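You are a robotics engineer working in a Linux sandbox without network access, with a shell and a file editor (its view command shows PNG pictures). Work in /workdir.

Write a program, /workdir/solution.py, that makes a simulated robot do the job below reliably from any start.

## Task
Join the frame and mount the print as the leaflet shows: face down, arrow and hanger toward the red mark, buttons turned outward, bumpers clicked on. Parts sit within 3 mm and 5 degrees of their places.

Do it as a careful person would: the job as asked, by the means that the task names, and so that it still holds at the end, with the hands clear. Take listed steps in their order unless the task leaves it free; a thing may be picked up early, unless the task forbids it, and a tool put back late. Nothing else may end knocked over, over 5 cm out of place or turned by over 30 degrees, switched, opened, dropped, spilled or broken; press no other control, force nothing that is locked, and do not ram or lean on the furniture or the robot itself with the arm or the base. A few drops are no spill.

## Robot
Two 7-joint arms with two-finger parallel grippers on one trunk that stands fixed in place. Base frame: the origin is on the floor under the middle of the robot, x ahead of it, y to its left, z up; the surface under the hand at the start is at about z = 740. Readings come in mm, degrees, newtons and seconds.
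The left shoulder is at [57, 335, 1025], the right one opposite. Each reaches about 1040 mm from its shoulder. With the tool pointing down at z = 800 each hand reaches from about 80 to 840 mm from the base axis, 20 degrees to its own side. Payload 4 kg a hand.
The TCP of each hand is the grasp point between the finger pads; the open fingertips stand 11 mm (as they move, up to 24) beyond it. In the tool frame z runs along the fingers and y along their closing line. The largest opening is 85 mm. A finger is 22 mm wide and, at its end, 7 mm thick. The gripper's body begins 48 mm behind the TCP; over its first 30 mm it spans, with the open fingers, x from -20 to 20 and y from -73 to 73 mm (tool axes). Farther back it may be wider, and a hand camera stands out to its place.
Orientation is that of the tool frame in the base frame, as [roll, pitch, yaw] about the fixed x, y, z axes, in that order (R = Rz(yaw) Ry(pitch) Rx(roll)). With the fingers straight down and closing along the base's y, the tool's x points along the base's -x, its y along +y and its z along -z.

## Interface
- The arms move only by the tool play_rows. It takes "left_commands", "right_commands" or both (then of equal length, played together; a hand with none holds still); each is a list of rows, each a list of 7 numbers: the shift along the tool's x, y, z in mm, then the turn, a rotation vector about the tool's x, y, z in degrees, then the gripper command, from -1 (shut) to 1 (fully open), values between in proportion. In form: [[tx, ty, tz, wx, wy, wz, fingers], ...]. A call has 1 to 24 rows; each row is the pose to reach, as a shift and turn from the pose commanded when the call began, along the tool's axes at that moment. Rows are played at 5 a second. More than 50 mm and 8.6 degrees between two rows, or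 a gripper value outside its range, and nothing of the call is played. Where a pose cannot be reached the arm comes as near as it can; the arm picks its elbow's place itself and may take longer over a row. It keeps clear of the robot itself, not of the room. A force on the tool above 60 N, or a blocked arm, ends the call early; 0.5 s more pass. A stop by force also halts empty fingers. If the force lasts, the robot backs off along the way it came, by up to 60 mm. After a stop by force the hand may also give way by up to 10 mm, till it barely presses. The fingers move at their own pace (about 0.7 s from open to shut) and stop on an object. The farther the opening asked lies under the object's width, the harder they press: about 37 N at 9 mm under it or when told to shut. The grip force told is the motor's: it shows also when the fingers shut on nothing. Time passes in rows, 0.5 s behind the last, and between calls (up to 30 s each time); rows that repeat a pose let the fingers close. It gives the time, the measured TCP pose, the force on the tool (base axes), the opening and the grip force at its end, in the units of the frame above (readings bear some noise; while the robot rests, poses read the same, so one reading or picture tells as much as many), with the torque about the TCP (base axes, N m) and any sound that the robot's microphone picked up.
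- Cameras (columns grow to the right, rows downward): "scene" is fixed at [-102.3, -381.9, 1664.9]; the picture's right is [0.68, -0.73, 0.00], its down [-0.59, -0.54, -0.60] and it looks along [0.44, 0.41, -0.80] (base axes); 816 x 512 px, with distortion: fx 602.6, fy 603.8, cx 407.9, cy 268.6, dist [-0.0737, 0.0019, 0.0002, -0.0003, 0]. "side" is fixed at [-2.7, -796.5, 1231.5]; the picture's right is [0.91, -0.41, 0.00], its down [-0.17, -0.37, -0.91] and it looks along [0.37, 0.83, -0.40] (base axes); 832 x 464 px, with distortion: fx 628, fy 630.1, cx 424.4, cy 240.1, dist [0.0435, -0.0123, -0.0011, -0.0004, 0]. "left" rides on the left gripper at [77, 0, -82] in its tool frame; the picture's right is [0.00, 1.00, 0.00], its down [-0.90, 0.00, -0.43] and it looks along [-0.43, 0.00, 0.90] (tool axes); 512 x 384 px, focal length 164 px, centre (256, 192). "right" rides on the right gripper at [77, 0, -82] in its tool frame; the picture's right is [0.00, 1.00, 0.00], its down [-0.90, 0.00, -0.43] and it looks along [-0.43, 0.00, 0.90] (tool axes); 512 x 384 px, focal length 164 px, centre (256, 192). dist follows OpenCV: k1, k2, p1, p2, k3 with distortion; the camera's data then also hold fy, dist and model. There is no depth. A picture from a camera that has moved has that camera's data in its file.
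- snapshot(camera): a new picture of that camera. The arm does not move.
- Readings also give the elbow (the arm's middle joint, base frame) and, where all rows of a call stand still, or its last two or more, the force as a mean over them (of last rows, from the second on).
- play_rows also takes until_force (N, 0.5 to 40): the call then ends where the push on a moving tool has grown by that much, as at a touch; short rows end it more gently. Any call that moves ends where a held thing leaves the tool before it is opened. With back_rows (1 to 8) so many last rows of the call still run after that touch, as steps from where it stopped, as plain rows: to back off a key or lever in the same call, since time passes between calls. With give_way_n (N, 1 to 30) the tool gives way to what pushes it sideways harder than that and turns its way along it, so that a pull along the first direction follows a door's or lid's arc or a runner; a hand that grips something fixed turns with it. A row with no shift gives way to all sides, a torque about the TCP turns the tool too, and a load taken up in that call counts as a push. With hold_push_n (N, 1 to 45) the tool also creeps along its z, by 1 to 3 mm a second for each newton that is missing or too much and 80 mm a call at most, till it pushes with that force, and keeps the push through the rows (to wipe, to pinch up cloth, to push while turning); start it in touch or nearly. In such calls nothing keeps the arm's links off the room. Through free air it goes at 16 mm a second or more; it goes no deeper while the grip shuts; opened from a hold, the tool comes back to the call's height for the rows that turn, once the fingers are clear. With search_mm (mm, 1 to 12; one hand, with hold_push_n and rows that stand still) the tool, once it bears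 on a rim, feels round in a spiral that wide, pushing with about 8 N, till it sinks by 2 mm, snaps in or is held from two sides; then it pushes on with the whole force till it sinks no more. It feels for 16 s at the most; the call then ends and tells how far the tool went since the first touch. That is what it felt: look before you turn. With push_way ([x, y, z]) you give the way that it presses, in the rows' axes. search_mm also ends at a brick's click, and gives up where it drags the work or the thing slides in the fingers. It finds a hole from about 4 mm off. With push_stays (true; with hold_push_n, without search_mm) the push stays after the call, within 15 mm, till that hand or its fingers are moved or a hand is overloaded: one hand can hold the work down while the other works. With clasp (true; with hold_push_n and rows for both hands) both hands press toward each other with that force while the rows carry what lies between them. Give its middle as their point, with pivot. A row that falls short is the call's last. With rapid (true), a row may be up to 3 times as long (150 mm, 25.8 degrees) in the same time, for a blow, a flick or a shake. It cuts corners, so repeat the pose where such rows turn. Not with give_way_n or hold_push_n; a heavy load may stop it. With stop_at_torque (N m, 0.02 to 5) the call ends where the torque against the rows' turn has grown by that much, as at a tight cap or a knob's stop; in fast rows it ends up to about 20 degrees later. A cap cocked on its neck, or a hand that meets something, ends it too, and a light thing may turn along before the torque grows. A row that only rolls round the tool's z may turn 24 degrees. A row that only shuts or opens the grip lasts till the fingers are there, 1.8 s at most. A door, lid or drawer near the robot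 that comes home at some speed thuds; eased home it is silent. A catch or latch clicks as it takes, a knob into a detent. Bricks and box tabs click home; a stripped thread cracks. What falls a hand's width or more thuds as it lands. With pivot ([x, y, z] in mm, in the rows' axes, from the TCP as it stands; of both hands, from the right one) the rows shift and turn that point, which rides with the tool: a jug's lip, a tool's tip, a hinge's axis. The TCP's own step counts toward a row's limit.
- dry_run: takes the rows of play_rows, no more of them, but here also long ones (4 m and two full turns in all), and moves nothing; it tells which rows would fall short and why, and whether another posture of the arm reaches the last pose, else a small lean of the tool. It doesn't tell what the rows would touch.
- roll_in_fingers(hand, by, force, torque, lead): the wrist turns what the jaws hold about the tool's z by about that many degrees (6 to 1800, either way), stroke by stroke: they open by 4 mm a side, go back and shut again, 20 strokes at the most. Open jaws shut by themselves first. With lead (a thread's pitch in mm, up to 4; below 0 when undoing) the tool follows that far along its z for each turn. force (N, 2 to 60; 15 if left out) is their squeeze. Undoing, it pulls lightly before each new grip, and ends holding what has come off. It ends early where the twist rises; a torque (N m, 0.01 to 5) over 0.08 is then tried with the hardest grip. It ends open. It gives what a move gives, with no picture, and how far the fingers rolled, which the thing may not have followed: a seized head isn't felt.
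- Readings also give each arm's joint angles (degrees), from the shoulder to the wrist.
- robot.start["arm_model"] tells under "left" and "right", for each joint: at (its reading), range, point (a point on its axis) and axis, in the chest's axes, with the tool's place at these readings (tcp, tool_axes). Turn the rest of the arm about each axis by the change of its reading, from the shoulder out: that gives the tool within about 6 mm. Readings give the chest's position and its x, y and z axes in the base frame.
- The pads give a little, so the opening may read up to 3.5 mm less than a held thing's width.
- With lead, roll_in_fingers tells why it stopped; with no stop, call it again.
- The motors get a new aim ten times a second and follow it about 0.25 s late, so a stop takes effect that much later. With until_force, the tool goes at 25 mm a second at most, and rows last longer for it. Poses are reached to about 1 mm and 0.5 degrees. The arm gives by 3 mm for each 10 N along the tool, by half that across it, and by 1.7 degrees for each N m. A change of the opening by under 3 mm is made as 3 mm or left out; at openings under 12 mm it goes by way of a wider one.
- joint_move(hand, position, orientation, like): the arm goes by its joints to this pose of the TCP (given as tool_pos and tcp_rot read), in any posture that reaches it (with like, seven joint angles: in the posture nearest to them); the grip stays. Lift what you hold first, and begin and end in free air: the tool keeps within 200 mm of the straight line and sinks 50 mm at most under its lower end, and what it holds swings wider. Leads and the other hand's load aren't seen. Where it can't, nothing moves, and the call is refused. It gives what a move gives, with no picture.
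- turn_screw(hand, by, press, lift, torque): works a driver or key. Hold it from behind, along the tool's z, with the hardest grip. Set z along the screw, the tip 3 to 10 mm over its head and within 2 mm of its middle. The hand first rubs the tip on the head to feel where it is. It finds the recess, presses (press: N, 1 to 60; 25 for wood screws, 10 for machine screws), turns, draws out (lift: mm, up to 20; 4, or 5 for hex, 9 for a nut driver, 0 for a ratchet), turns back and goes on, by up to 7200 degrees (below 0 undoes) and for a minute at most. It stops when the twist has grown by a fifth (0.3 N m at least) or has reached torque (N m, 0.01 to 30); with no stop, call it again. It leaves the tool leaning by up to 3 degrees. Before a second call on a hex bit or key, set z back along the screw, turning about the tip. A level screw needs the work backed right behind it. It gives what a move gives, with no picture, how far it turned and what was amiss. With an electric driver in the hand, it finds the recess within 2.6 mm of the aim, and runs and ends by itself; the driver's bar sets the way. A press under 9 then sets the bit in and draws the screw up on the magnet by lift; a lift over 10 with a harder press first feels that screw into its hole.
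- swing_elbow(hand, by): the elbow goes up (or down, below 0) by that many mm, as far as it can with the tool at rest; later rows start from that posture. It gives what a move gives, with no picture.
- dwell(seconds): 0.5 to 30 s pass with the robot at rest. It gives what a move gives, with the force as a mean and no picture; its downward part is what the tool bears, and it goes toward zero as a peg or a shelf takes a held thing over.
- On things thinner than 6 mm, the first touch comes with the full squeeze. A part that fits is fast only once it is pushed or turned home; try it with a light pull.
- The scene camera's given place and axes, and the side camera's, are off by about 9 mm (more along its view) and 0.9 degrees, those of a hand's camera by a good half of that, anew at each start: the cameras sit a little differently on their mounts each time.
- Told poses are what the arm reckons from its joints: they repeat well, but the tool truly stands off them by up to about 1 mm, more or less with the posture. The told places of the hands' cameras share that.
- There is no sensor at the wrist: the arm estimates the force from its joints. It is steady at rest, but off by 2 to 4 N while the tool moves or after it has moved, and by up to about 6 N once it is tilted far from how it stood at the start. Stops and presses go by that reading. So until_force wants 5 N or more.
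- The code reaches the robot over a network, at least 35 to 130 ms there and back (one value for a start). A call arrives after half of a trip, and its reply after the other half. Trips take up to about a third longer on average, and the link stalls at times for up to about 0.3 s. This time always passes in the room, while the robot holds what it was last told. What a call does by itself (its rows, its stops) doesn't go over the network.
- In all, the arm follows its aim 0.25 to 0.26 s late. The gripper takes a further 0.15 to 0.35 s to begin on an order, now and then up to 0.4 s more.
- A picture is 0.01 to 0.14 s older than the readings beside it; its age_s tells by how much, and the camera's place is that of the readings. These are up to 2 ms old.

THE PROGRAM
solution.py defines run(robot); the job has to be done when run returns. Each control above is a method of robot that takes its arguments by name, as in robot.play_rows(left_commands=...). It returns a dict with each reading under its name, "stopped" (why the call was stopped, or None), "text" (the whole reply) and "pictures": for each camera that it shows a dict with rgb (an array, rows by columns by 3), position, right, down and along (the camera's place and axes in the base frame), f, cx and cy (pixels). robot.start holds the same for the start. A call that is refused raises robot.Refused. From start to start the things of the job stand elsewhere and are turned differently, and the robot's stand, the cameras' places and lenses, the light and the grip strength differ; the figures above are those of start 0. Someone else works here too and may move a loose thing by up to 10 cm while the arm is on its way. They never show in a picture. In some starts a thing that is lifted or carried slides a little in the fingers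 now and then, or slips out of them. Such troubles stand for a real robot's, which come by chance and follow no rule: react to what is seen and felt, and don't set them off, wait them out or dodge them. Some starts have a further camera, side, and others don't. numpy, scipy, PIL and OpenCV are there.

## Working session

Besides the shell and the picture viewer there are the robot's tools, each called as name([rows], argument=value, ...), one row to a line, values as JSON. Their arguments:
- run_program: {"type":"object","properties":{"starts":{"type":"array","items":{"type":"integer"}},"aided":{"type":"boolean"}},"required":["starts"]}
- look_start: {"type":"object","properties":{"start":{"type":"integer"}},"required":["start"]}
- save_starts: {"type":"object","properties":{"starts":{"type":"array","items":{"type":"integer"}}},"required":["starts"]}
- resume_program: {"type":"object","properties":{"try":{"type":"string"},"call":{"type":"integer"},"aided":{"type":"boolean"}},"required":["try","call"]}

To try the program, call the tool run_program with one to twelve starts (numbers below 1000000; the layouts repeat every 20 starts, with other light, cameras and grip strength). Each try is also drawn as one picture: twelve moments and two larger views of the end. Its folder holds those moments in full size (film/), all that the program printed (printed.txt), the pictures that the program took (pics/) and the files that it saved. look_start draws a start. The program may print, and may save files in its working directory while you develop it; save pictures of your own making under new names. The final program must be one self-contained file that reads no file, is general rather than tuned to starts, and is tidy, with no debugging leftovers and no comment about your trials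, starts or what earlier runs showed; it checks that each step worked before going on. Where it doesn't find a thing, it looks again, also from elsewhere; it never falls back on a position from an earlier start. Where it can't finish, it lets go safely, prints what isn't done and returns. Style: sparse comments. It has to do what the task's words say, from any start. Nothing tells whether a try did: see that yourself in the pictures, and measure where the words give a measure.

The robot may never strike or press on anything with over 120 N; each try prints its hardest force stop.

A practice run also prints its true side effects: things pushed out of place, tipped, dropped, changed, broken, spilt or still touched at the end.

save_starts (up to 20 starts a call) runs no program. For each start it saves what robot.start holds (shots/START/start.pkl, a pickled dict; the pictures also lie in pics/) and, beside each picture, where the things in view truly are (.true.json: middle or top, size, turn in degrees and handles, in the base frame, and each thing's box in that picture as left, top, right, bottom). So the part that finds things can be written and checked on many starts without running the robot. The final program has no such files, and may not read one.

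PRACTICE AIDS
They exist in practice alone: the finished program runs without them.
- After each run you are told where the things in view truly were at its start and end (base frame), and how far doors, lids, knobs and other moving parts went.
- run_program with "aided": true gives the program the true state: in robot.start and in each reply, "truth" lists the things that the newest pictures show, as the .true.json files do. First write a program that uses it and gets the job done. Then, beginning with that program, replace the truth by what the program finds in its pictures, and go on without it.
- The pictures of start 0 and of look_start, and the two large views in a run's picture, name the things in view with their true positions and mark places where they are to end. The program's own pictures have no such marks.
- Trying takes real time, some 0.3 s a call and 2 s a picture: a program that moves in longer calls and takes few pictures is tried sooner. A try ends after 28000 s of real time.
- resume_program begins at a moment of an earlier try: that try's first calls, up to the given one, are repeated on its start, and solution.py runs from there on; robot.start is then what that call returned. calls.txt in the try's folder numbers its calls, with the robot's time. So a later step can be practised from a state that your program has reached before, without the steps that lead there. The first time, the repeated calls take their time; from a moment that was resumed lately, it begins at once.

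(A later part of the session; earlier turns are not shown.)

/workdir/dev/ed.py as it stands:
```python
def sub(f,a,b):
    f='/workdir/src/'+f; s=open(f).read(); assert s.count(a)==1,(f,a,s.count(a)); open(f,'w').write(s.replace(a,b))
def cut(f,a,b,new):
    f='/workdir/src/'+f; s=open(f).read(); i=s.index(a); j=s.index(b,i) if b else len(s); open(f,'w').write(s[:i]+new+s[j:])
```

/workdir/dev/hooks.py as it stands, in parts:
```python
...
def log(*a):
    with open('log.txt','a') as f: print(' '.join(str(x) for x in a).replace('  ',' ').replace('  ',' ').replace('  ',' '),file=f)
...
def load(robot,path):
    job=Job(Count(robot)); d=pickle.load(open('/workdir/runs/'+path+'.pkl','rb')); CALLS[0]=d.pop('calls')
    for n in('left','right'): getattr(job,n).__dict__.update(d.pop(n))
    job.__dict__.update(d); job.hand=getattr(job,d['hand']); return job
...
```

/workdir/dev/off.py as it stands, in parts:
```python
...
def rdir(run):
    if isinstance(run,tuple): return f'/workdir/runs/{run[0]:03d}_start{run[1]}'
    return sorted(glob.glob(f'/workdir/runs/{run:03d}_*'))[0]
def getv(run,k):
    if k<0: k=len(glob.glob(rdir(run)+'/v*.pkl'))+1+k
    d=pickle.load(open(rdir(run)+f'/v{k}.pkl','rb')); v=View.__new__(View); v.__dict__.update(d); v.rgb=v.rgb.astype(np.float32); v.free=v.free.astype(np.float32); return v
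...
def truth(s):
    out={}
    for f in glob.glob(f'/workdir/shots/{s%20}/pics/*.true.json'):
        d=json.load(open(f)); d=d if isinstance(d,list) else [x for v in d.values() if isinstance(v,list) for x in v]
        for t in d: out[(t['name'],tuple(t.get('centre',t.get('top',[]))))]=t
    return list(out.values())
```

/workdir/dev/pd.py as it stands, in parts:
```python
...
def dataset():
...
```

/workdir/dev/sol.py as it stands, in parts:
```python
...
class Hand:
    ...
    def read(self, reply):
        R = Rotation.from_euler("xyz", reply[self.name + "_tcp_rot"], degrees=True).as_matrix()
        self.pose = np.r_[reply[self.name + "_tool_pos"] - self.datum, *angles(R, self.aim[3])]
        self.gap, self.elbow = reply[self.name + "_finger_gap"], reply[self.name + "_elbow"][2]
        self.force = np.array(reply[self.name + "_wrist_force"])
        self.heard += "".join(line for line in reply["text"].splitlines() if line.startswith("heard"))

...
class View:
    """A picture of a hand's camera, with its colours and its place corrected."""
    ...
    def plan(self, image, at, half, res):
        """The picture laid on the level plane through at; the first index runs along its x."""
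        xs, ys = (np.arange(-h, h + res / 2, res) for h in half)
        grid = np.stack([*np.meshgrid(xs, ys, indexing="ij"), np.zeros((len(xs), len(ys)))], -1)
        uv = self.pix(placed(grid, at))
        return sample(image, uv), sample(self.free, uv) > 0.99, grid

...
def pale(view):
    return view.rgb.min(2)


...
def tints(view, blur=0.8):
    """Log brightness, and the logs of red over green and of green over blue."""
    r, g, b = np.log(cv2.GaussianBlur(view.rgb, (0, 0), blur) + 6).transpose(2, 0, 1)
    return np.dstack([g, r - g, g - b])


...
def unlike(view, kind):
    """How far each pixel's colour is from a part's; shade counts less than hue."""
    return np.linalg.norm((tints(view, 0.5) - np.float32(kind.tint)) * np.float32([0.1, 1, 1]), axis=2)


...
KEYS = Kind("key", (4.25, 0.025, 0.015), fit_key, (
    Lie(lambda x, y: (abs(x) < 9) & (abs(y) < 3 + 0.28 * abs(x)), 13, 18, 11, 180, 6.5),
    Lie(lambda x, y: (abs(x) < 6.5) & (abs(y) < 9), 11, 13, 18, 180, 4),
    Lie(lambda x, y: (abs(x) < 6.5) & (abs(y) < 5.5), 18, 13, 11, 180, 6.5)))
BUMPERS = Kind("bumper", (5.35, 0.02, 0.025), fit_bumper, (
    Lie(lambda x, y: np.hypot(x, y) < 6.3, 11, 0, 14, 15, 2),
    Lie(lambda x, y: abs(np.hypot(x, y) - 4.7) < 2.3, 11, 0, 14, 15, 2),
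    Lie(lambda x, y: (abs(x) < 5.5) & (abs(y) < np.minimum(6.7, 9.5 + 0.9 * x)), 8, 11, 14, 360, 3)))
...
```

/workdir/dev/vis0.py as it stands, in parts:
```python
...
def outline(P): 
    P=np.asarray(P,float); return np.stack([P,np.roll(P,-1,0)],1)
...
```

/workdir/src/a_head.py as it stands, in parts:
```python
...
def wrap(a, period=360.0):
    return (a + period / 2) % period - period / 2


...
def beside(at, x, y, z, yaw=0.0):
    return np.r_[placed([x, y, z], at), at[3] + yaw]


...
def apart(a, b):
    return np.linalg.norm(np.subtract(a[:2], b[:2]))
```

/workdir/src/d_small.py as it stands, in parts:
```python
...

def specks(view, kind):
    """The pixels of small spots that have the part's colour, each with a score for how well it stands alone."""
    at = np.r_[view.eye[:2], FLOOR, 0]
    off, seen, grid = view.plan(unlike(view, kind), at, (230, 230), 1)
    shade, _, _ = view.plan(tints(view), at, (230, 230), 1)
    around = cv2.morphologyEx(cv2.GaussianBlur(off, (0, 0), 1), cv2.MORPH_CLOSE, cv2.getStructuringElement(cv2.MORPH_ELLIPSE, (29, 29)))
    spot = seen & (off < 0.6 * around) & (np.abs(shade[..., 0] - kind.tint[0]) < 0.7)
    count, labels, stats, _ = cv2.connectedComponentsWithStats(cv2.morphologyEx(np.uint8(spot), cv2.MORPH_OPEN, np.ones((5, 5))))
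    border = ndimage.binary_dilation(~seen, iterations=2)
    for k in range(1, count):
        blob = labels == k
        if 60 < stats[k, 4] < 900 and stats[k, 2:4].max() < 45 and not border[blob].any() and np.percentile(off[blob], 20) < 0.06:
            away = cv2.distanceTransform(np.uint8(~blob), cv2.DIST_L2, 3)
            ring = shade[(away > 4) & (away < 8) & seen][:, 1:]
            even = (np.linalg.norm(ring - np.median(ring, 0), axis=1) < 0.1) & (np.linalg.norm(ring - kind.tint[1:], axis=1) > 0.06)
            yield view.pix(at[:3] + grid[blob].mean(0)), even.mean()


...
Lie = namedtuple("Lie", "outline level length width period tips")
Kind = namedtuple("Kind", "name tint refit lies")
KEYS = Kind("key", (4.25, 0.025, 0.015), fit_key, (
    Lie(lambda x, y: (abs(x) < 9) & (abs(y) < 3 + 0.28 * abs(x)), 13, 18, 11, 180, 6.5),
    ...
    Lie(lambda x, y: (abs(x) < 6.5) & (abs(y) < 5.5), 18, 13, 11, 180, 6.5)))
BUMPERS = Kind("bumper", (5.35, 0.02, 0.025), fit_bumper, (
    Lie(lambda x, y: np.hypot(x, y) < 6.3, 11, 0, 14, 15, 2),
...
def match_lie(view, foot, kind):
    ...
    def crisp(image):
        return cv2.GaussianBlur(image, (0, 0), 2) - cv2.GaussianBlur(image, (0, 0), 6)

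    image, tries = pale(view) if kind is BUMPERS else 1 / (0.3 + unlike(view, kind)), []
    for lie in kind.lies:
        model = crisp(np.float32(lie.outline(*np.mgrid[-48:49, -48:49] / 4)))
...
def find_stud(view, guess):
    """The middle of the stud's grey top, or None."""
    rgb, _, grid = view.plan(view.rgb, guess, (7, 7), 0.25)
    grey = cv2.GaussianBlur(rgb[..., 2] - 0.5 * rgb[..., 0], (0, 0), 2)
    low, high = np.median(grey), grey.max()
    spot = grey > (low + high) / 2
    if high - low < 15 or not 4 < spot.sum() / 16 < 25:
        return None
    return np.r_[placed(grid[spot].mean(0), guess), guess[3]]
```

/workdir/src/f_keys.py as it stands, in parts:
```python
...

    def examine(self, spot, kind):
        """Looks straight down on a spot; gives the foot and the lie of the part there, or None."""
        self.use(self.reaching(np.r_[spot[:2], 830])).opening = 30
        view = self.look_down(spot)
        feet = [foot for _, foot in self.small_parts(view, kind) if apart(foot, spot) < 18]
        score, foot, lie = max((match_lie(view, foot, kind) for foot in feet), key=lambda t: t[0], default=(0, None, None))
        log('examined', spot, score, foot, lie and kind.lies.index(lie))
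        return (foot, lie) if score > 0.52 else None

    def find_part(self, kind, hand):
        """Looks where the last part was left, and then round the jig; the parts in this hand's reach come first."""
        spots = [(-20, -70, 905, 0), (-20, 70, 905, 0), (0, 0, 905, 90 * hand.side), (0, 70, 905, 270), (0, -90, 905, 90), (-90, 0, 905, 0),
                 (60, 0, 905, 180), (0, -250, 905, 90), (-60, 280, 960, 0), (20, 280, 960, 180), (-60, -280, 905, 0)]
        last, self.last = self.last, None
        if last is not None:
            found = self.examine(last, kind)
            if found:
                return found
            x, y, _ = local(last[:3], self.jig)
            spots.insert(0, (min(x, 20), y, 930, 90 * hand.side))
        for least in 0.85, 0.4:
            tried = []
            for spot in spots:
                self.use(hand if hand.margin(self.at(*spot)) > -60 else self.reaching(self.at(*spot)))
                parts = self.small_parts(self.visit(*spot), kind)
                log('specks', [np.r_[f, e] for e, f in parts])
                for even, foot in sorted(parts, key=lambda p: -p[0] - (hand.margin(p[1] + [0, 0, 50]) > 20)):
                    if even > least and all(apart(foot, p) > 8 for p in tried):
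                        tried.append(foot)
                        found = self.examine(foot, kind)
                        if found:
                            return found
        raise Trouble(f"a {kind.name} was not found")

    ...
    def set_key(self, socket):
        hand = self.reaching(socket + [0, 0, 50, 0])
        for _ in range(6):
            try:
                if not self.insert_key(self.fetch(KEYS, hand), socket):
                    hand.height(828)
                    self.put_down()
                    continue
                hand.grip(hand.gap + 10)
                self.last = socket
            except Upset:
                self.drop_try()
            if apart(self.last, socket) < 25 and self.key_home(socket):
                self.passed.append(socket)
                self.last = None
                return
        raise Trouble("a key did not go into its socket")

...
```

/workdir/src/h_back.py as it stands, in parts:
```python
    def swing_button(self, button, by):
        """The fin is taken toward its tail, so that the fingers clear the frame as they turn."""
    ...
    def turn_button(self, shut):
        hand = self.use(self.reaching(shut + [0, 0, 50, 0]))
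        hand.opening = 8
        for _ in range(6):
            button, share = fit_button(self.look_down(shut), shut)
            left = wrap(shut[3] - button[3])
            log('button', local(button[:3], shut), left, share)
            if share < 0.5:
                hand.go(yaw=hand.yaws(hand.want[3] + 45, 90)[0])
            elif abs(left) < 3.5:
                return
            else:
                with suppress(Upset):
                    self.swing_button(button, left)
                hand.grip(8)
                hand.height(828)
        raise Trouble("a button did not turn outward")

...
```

View /workdir/view/a.png

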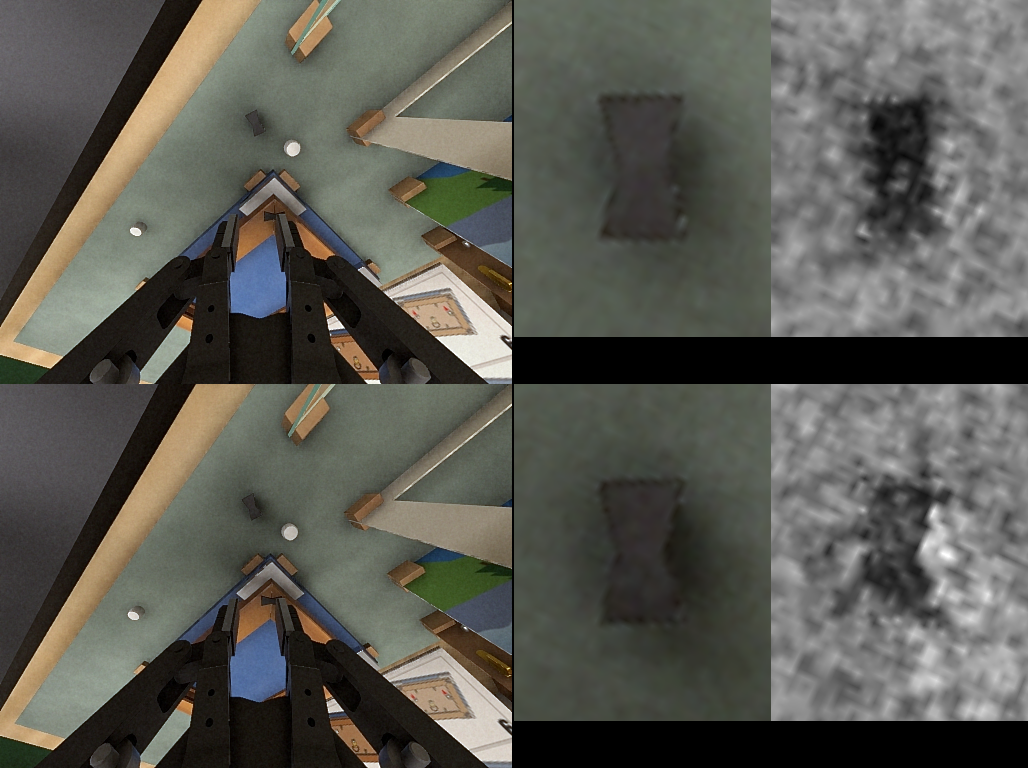

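```bash
cd /workdir/dev; cat > k5.py <<'E'
from pd import *
import os
def more():
    D=[]
    for s in (24,77,80,43,22,25):
        T=[t for t in truth(s) if 'key' in t['name']]; k=None
        for l in open(rdir((40,s))+'/log.txt'):
            if l.startswith('STATE 7'): break
            if l.startswith('VIEW'): k=int(l.split()[1])
            if l.startswith('examined'):
                p=np.array(l.split('[')[1].split(']')[0].split(),float); t=min(T,key=lambda t:apart(t['centre'],p))
                if apart(t['centre'],p)<12: D.append(((s,k,'40'),KEYS,0,np.r_[t['centre'][:2],752,t['yaw']],getv((40,s),k)))
                else: D.append(((s,k,'40'),KEYS,-1,np.r_[p[:3],0],getv((40,s),k)))
    return D
def alldata():
    if not os.path.exists('kd.pkl'):
        D=[(a,b.name,c,d,v.__dict__) for a,b,c,d,v in dataset()+more()]; pickle.dump(D,open('kd.pkl','wb'))
    out=[]
    for a,b,c,d,e in pickle.load(open('kd.pkl','rb')):
        v=View.__new__(View); v.__dict__.update(e); out.append((a,KEYS if b=='key' else BUMPERS,c,d,v))
    return out
def match(view,foot,image,s1,s2):
    def crisp(image): return cv2.GaussianBlur(image,(0,0),s1)-cv2.GaussianBlur(image,(0,0),s2)
    tries=[]
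    for n,lie in enumerate(KEYS.lies):
        model=crisp(np.float32(lie.outline(*np.mgrid[-48:49,-48:49]/4)))
        for yaw in range(0,lie.period,4):
            at=np.r_[foot[:3],yaw]
            sc=cv2.matchTemplate(crisp(view.plan(image,at+[0,0,lie.level,0],(21,21),.25)[0]),model,cv2.TM_CCOEFF_NORMED)
            x,y=np.array(np.unravel_index(sc.argmax(),sc.shape))/4-9
            tries.append((sc.max(),beside(at,x,y,0),n))
    return [max((t for t in tries if t[2]==n),key=lambda t:t[0]) for n in range(3)]
def feats(v):
    t=tints(v,0.3); u=unlike(v,KEYS); c=np.linalg.norm(tints(v,0.8)[...,1:]-np.float32(KEYS.tint[1:]),axis=2)
    yield 'old',1/(0.3+u),2,6
    yield 'lum',-t[...,0],2,6
    yield 'mix.3',-c-0.3*t[...,0],2,6
    yield 'mix.6',-c-0.6*t[...,0],2,6
    yield 'mix.3c',-np.minimum(c,.2)-0.3*t[...,0],2,6
    yield 'mix.3w',-np.minimum(c,.2)-0.3*t[...,0],3,8
if __name__=='__main__':
  import sys
  R=[]
  for tag,kind,lie,p,v in alldata()[int(sys.argv[1])::2]:
    if kind is BUMPERS: lie=-2
    r={n:match(v,p,np.float32(im),a,b) for n,im,a,b in feats(v)}; R.append((tag,lie,p,r))
  pickle.dump(R,open(f'r{sys.argv[1]}.pkl','wb'))
E
cat > k6.py <<'E'
from off import *
R=pickle.load(open('r0.pkl','rb'))+pickle.load(open('r1.pkl','rb'))
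for n in R[0][3]:
    sc=[];mg=[];ye=[];fa=[];bu=[];bad=[]
    for tag,lie,p,r in R:
        m=r[n]; best=max(x[0] for x in m)
        if lie==-1: fa.append(best)
        elif lie==-2: bu.append(best)
        else:
            sc.append(m[lie][0]); g=m[lie][0]-max(x[0] for x in m if x[2]!=lie); mg.append(g); ye.append(abs(wrap(m[lie][1][3]-p[3],180)))
            if g<0.02 or ye[-1]>10: bad.append((tag[:2],lie,round(float(g),2),round(ye[-1])))
    print(n,len(sc),'score',np.sort(sc)[:6],np.median(sc).round(2),'margin',np.sort(mg)[:5],'false',np.sort(fa)[::-1],'bump',np.sort(bu)[::-1][:3],bad)
E
export OMP_NUM_THREADS=1; python3 -c "import k5; print(len(k5.alldata()))"; python3 k5.py 0 & python3 k5.py 1; wait; python3 k6.py
```

```text
111
old 79 score [0.33 0.35 0.36 0.37 0.44 0.44] 0.8 margin [-0.01  0.02  0.08  0.08  0.09] false [0.88 0.85 0.84 0.84 0.81 0.76] bump [0.75 0.73 0.73] [((0, 44), 0, 0.29, 40), ((24, 47), 0, 0.02, 5), ((0, 46), 0, 0.28, 64), ((24, 46), 0, -0.01, 0), ((24, 65), 0, 0.08, 11)]
lum 79 score [0.29 0.29 0.3  0.31 0.31 0.31] 0.47 margin [-0.18 -0.17 -0.15 -0.15 -0.14] false [0.49 0.46 0.43 0.42 0.42 0.4 ] bump [0.38 0.36 0.36] [((21, 17), 0, -0.17, 37), ((23, 19), 0, -0.12, 78), ((25, 17), 0, -0.09, 77), ((26, 17), 0, -0.08, 1), ((26, 19), 0, -0.14, 1), ((28, 19), 0, -0.13, 37), ((32, 17), 0, -0.05, 1), ((35, 17), 0, -0.1, 0), ((7, 6), 0, -0.1, 34), ((7, 10), 2, -0.03, 88), ((0, 44), 0, -0.07, 0), ((24, 41), 0, -0.08, 1), ((24, 47), 0, -0.03, 1), ((24, 67), 0, -0.01, 0), ((24, 81), 0, -0.03, 0), ((77, 44), 0, -0.03, 2), ((77, 57), 0, -0.04, 2), ((80, 42), 0, -0.06, 36), ((43, 40), 0, -0.09, 1), ((43, 47), 0, -0.11, 30), ((43, 54), 0, -0.04, 3), ((22, 33), 0, -0.14, 34), ((22, 43), 0, -0.13, 3), ((25, 40), 0, -0.01, 1), ((21, 18), 0, -0.12, 10), ((22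, 20), 0, -0.15, 3), ((23, 20), 0, -0.13, 80), ((25, 18), 0, -0.05, 3), ((26, 20), 0, -0.02, 1), ((28, 18), 0, -0.04, 1), ((35, 18), 0, -0.01, 1), ((7, 7), 0, -0.18, 34), ((0, 46), 0, -0.02, 28), ((24, 49), 0, -0.03, 0), ((24, 65), 0, -0.07, 1), ((24, 75), 0, -0.06, 79), ((24, 92), 0, -0.14, 8), ((77, 45), 0, -0.03, 2), ((80, 48), 0, -0.15, 79), ((22, 38), 0, -0.02, 2), ((22, 48), 0, -0.11, 2), ((25, 45), 0, -0.13, 35), ((25, 54), 0, -0.04, 1)]
mix.3 79 score [0.46 0.49 0.49 0.53 0.54 0.56] 0.77 margin [-0.03  0.02  0.05  0.05  0.06] false [0.88 0.87 0.86 0.85 0.85 0.85] bump [0.55 0.5  0.47] [((0, 44), 0, 0.02, 40), ((21, 18), 0, -0.03, 2), ((0, 46), 0, 0.08, 60)]
mix.6 79 score [0.31 0.34 0.38 0.42 0.43 0.43] 0.68 margin [-0.17 -0.09 -0.08 -0.06 -0.06] false [0.83 0.81 0.8  0.79 0.73 0.73] bump [0.37 0.36 0.35] [((21, 17), 0, 0.01, 1), ((28, 19), 0, -0.06, 9), ((0, 44), 0, -0.09, 40), ((80, 42), 0, 0.01, 0), ((43, 47), 0, -0.04, 2), ((22, 33), 0, -0.06, 2), ((22, 43), 0, 0.0, 3), ((21, 18), 0, -0.17, 82), ((23, 20), 0, 0.01, 0), ((0, 46), 0, -0.06, 84), ((24, 92), 0, -0.04, 0), ((80, 48), 0, -0.08, 79), ((25, 45), 0, -0.02, 1)]
mix.3c 79 score [0.46 0.49 0.49 0.53 0.54 0.56] 0.77 margin [-0.03  0.02  0.05  0.05  0.06] false [0.89 0.89 0.87 0.86 0.85 0.79] bump [0.4  0.35 0.32] [((0, 44), 0, 0.02, 40), ((21, 18), 0, -0.03, 2), ((0, 46), 0, 0.08, 60)]
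mix.3w 79 score [0.54 0.56 0.61 0.61 0.62 0.63] 0.82 margin [-0.1  -0.08 -0.06 -0.05 -0.  ] false [0.93 0.92 0.92 0.91 0.9  0.87] bump [0.42 0.41 0.39] [((0, 44), 0, -0.08, 40), ((43, 47), 0, -0.05, 2), ((22, 33), 0, -0.06, 2), ((22, 43), 0, 0.0, 3), ((21, 18), 0, -0.1, 2), ((0, 46), 0, 0.06, 60), ((24, 92), 0, -0.0, 0)]
```

```bash
cd /workdir/dev; python3 - <<'E'
s=open('k5.py').read(); i=s.index("    yield 'old'"); j=s.index("if __name__")
s=s[:i]+'''    for b in .6,1.0:
      t=tints(v,b); c=np.linalg.norm(t[...,1:]-np.float32(KEYS.tint[1:]),axis=2); L=tints(v,0.3)[...,0]
      for w in .12,.2:
        yield f'b{b} w{w}',-np.minimum(c,.2)-w*L,2,6
        yield f'b{b} w{w} wide',-np.minimum(c,.2)-w*L,2.5,8
'''+s[j:]
open('k5.py','w').write(s)
E
export OMP_NUM_THREADS=1; python3 k5.py 0 & python3 k5.py 1; wait; python3 k6.py | sed 's/false.*bump/bump/'; python3 - <<'E'
from off import *
R=pickle.load(open('r0.pkl','rb'))+pickle.load(open('r1.pkl','rb'))
for tag,lie,p,r in R:
    if lie in(-1,1,2): print(tag,lie,p,[round(float(x[0]),2) for x in r['b1.0 w0.2']])
E
```

```text
b0.6 w0.12 79 score [0.49 0.5  0.53 0.54 0.56 0.56] 0.82 margin [0.13 0.13 0.15 0.17 0.18] bump [0.81 0.78 0.77] [((0, 44), 0, 0.19, 40), ((0, 46), 0, 0.19, 64)]
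b0.6 w0.12 wide 79 score [0.6  0.61 0.64 0.66 0.66 0.69] 0.87 margin [0.15 0.16 0.17 0.19 0.19] bump [0.86 0.82 0.82] [((0, 44), 0, 0.19, 40), ((0, 46), 0, 0.22, 64)]
b0.6 w0.2 79 score [0.51 0.52 0.53 0.56 0.56 0.57] 0.8 margin [0.1  0.1  0.11 0.12 0.13] bump [0.5  0.45 0.44] [((0, 44), 0, 0.1, 40), ((0, 46), 0, 0.14, 64)]
b0.6 w0.2 wide 79 score [0.62 0.62 0.64 0.64 0.65 0.67] 0.85 margin [0.06 0.06 0.06 0.08 0.1 ] bump [0.52 0.46 0.46] [((0, 44), 0, 0.06, 40), ((0, 46), 0, 0.16, 64)]
b1.0 w0.12 79 score [0.57 0.58 0.59 0.6  0.62 0.64] 0.81 margin [0.15 0.15 0.16 0.16 0.16] bump [0.78 0.76 0.75] [((0, 44), 0, 0.19, 40), ((0, 46), 0, 0.2, 64)]
b1.0 w0.12 wide 79 score [0.66 0.67 0.68 0.72 0.72 0.72] 0.86 margin [0.16 0.16 0.17 0.17 0.18] bump [0.84 0.81 0.81] [((0, 44), 0, 0.17, 40), ((0, 46), 0, 0.22, 64)]
b1.0 w0.2 79 score [0.53 0.56 0.57 0.58 0.6  0.6 ] 0.79 margin [0.08 0.09 0.1  0.12 0.12] bump [0.45 0.44 0.43] [((0, 44), 0, 0.09, 40), ((0, 46), 0, 0.14, 60)]
b1.0 w0.2 wide 79 score [0.63 0.65 0.65 0.65 0.66 0.66] 0.84 margin [0.03 0.04 0.05 0.06 0.08] bump [0.48 0.46 0.44] [((0, 44), 0, 0.03, 40), ((0, 46), 0, 0.14, 64)]
(7, 2) 1 [465.  30. 762.   0.] [0.42, 0.85, 0.58]
(7, 10) 2 [463.  29. 762.   0.] [0.42, 0.59, 0.78]
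(80, 50, '40') -1 [403.52  50.84 762.     0.  ] [0.85, 0.53, 0.38]
(22, 50, '40') -1 [402.77  48.98 762.     0.  ] [0.81, 0.52, 0.4]
(25, 47, '40') -1 [452.78  -0.45 762.     0.  ] [0.72, 0.48, 0.37]
(25, 56, '40') -1 [452.78  -0.45 762.     0.  ] [0.84, 0.52, 0.39]
(7, 3) 1 [465.  30. 762.   0.] [0.45, 0.87, 0.6]
(7, 11) 2 [463.  29. 762.   0.] [0.42, 0.6, 0.79]
(43, 49, '40') -1 [401.39 147.21 762.     0.  ] [0.88, 0.53, 0.37]
(43, 56, '40') -1 [401.39 147.21 762.     0.  ] [0.83, 0.53, 0.36]
```

```bash
cd /workdir/dev; python3 - <<'E'
s=open('k5.py').read(); i=s.index("    for b in .6"); j=s.index("if __name__")
s=s[:i]+'''    t=tints(v,1.0); c=np.linalg.norm(t[...,1:]-np.float32(KEYS.tint[1:]),axis=2); L=tints(v,0.3)[...,0]
    for w,l0 in (.1,3.7),(.13,3.8),(.1,3.5):
        yield f'w{w} {l0}',-np.minimum(c,.2)-w*(L-l0)**2,2.5,8
        yield f'w{w} {l0} same',-np.minimum(c,.2)-w*(t[...,0]-l0)**2,2.5,8
'''+s[j:]
open('k5.py','w').write(s)
E
export OMP_NUM_THREADS=1; python3 k5.py 0 & python3 k5.py 1; wait; python3 k6.py | sed 's/false.*bump/bump/'; cat q7.py | head -20
```

```text
w0.1 3.7 79 score [0.65 0.66 0.68 0.69 0.71 0.72] 0.86 margin [0.17 0.19 0.21 0.21 0.21] bump [0.36 0.36 0.35] [((0, 44), 0, 0.25, 40), ((0, 46), 0, 0.23, 64)]
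w0.1 3.7 same 79 score [0.63 0.65 0.67 0.67 0.7  0.73] 0.86 margin [0.17 0.2  0.2  0.2  0.21] bump [0.39 0.38 0.38] [((0, 44), 0, 0.27, 40), ((0, 46), 0, 0.24, 64)]
w0.13 3.8 79 score [0.65 0.66 0.68 0.68 0.71 0.71] 0.86 margin [0.17 0.17 0.2  0.2  0.21] bump [0.39 0.37 0.35] [((0, 44), 0, 0.25, 40), ((0, 46), 0, 0.22, 64)]
w0.13 3.8 same 79 score [0.63 0.64 0.66 0.67 0.7  0.72] 0.85 margin [0.16 0.19 0.2  0.2  0.2 ] bump [0.39 0.37 0.37] [((0, 44), 0, 0.27, 40), ((0, 46), 0, 0.24, 64)]
w0.1 3.5 79 score [0.66 0.68 0.69 0.69 0.71 0.72] 0.85 margin [0.14 0.16 0.16 0.17 0.18] bump [0.39 0.37 0.35] [((0, 44), 0, 0.17, 40), ((0, 46), 0, 0.19, 64)]
w0.1 3.5 same 79 score [0.65 0.66 0.67 0.68 0.71 0.72] 0.85 margin [0.14 0.17 0.18 0.19 0.19] bump [0.39 0.38 0.37] [((0, 44), 0, 0.2, 40), ((0, 46), 0, 0.21, 64)]
from pd import *
from multiprocessing import Pool
cv2.setNumThreads(1)
D=dataset()
def ev(i):
    tag,kind,lie,p,v=D[i]
    F=[v.ground(uv,p[2]+7) for uv,e in specks(v,kind)]
    f=min(F,key=lambda f:apart(f,p),default=None)
    if f is None or apart(f,p)>8: print('no speck',tag); f=p[:3]+[1,1,0]
    f=np.r_[f[:2],p[2]]
    o=[match_lie(v,f,kind._replace(lies=[L])) if kind is KEYS else None for L in kind.lies]
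    if kind is BUMPERS:
        import sol; o=[]
        for L in kind.lies:
            k2=kind._replace(lies=[L]); sol.BUMPERS=k2; o.append(match_lie(v,f,k2)); sol.BUMPERS=kind
    return [kind is KEYS,o[lie][0],o[lie][0]-max(x[0] for i,x in enumerate(o) if i!=lie),apart(o[lie][1],p),abs(wrap(o[lie][1][3]-p[3],180))*(tag[0]>20)*(kind is KEYS),*tag]
with Pool(2) as P: R=np.array(P.map(ev,range(len(D))))
for k in 1,0:
    r=R[R[:,0]==k]; print(r[np.argsort(r[:,1])][:4]); print(r[np.argsort(r[:,2])][:4]); print(np.median(r,0),r.max(0))
```

```bash
cd /workdir/dev; python3 - <<'E'
from ed import *
sub('d_small.py','''        return cv2.GaussianBlur(image, (0, 0), 2) - cv2.GaussianBlur(image, (0, 0), 6)

    image, tries = pale(view) if kind is BUMPERS else 1 / (0.3 + unlike(view, kind)), []
''','''        return cv2.GaussianBlur(image, (0, 0), 2.5) - cv2.GaussianBlur(image, (0, 0), 8)

    image, tries = kind.feature(view), []
''')
sub('d_small.py','''def specks(view''','''def grey(view):
    t = tints(view, 1.0)
    return -np.minimum(np.linalg.norm(t[..., 1:] - np.float32(KEYS.tint[1:]), axis=2), 0.2) - 0.1 * (t[..., 0] - 3.7) ** 2


def specks(view''')
sub('d_small.py','"name tint refit lies"','"name tint feature refit lies"')
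sub('d_small.py','0.015), fit_key','0.015), grey, fit_key')
sub('d_small.py','0.025), fit_bumper','0.025), pale, fit_bumper')
sub('d_small.py','''    grey = cv2.GaussianBlur(rgb[..., 2] - 0.5 * rgb[..., 0], (0, 0), 2)
    low, high = np.median(grey), grey.max()
    spot = grey > (low + high) / 2''','''    steel = cv2.GaussianBlur(rgb[..., 2] - 0.5 * rgb[..., 0], (0, 0), 2)
    low, high = np.median(steel), steel.max()
    spot = steel > (low + high) / 2''')
sub('f_keys.py','def examine(self, spot, kind):','def examine(self, spot, kind, sighted=False):')
sub('f_keys.py','if apart(foot, spot) < 18]\n','if apart(foot, spot) < 18] or [spot] * sighted\n')
sub('f_keys.py','found = self.examine(foot, kind)','found = self.examine(foot, kind, sighted=True)')
sub('f_keys.py','score > 0.52','score > 0.55')
sub('h_back.py','''        for _ in range(6):
            button, share''','''        for slack in range(4, 10):
            button, share''')
sub('h_back.py','elif abs(left) < 3.5:','elif -10 < left < slack:')
sub('h_back.py','self.swing_button(button, left)','self.swing_button(button, min(left, 90))')
E
./mk.sh none.py; sed -i "s/^    o=\[match_lie.*/    o=[match_lie(v,f,kind._replace(lies=[L])) for L in kind.lies]/; /if kind is BUMPERS:/,+3d" q7.py; python3 q7.py
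```

```text
[[ 1.    0.74  0.24  0.4   0.    0.   46.  ]
 [ 1.    0.8   0.27  0.71  0.    0.   44.  ]
 [ 1.    0.81  0.28  1.13  1.   25.   17.  ]
 [ 1.    0.82  0.21  0.56  0.    7.   10.  ]]
[[ 1.    0.82  0.2   0.44  0.    7.   11.  ]
 [ 1.    0.85  0.2   0.62  0.    7.    2.  ]
 [ 1.    0.82  0.21  0.56  0.    7.   10.  ]
 [ 1.    0.87  0.22  0.86  0.    7.    3.  ]]
[ 1.    0.86  0.31  0.65  1.   25.   18.  ] [ 1.    0.91  0.4   1.13  3.   35.   46.  ]
[[ 0.    0.91  0.17  0.45  0.    7.   14.  ]
 [ 0.    0.93  0.18  0.58  0.    7.   15.  ]
 [ 0.    0.94  0.23  0.95  0.    7.   22.  ]
 [ 0.    0.94  0.28  1.14  0.    7.   23.  ]]
[[ 0.    0.96  0.15  0.78  0.   22.   21.  ]
 [ 0.    0.96  0.16  1.04  0.    7.   27.  ]
 [ 0.    0.91  0.17  0.45  0.    7.   14.  ]
 [ 0.    0.96  0.17  0.81  0.   28.   21.  ]]
[ 0.    0.96  0.19  0.74  0.   23.   21.5 ] [ 0.    0.98  0.38  1.35  0.   35.   27.  ]
```

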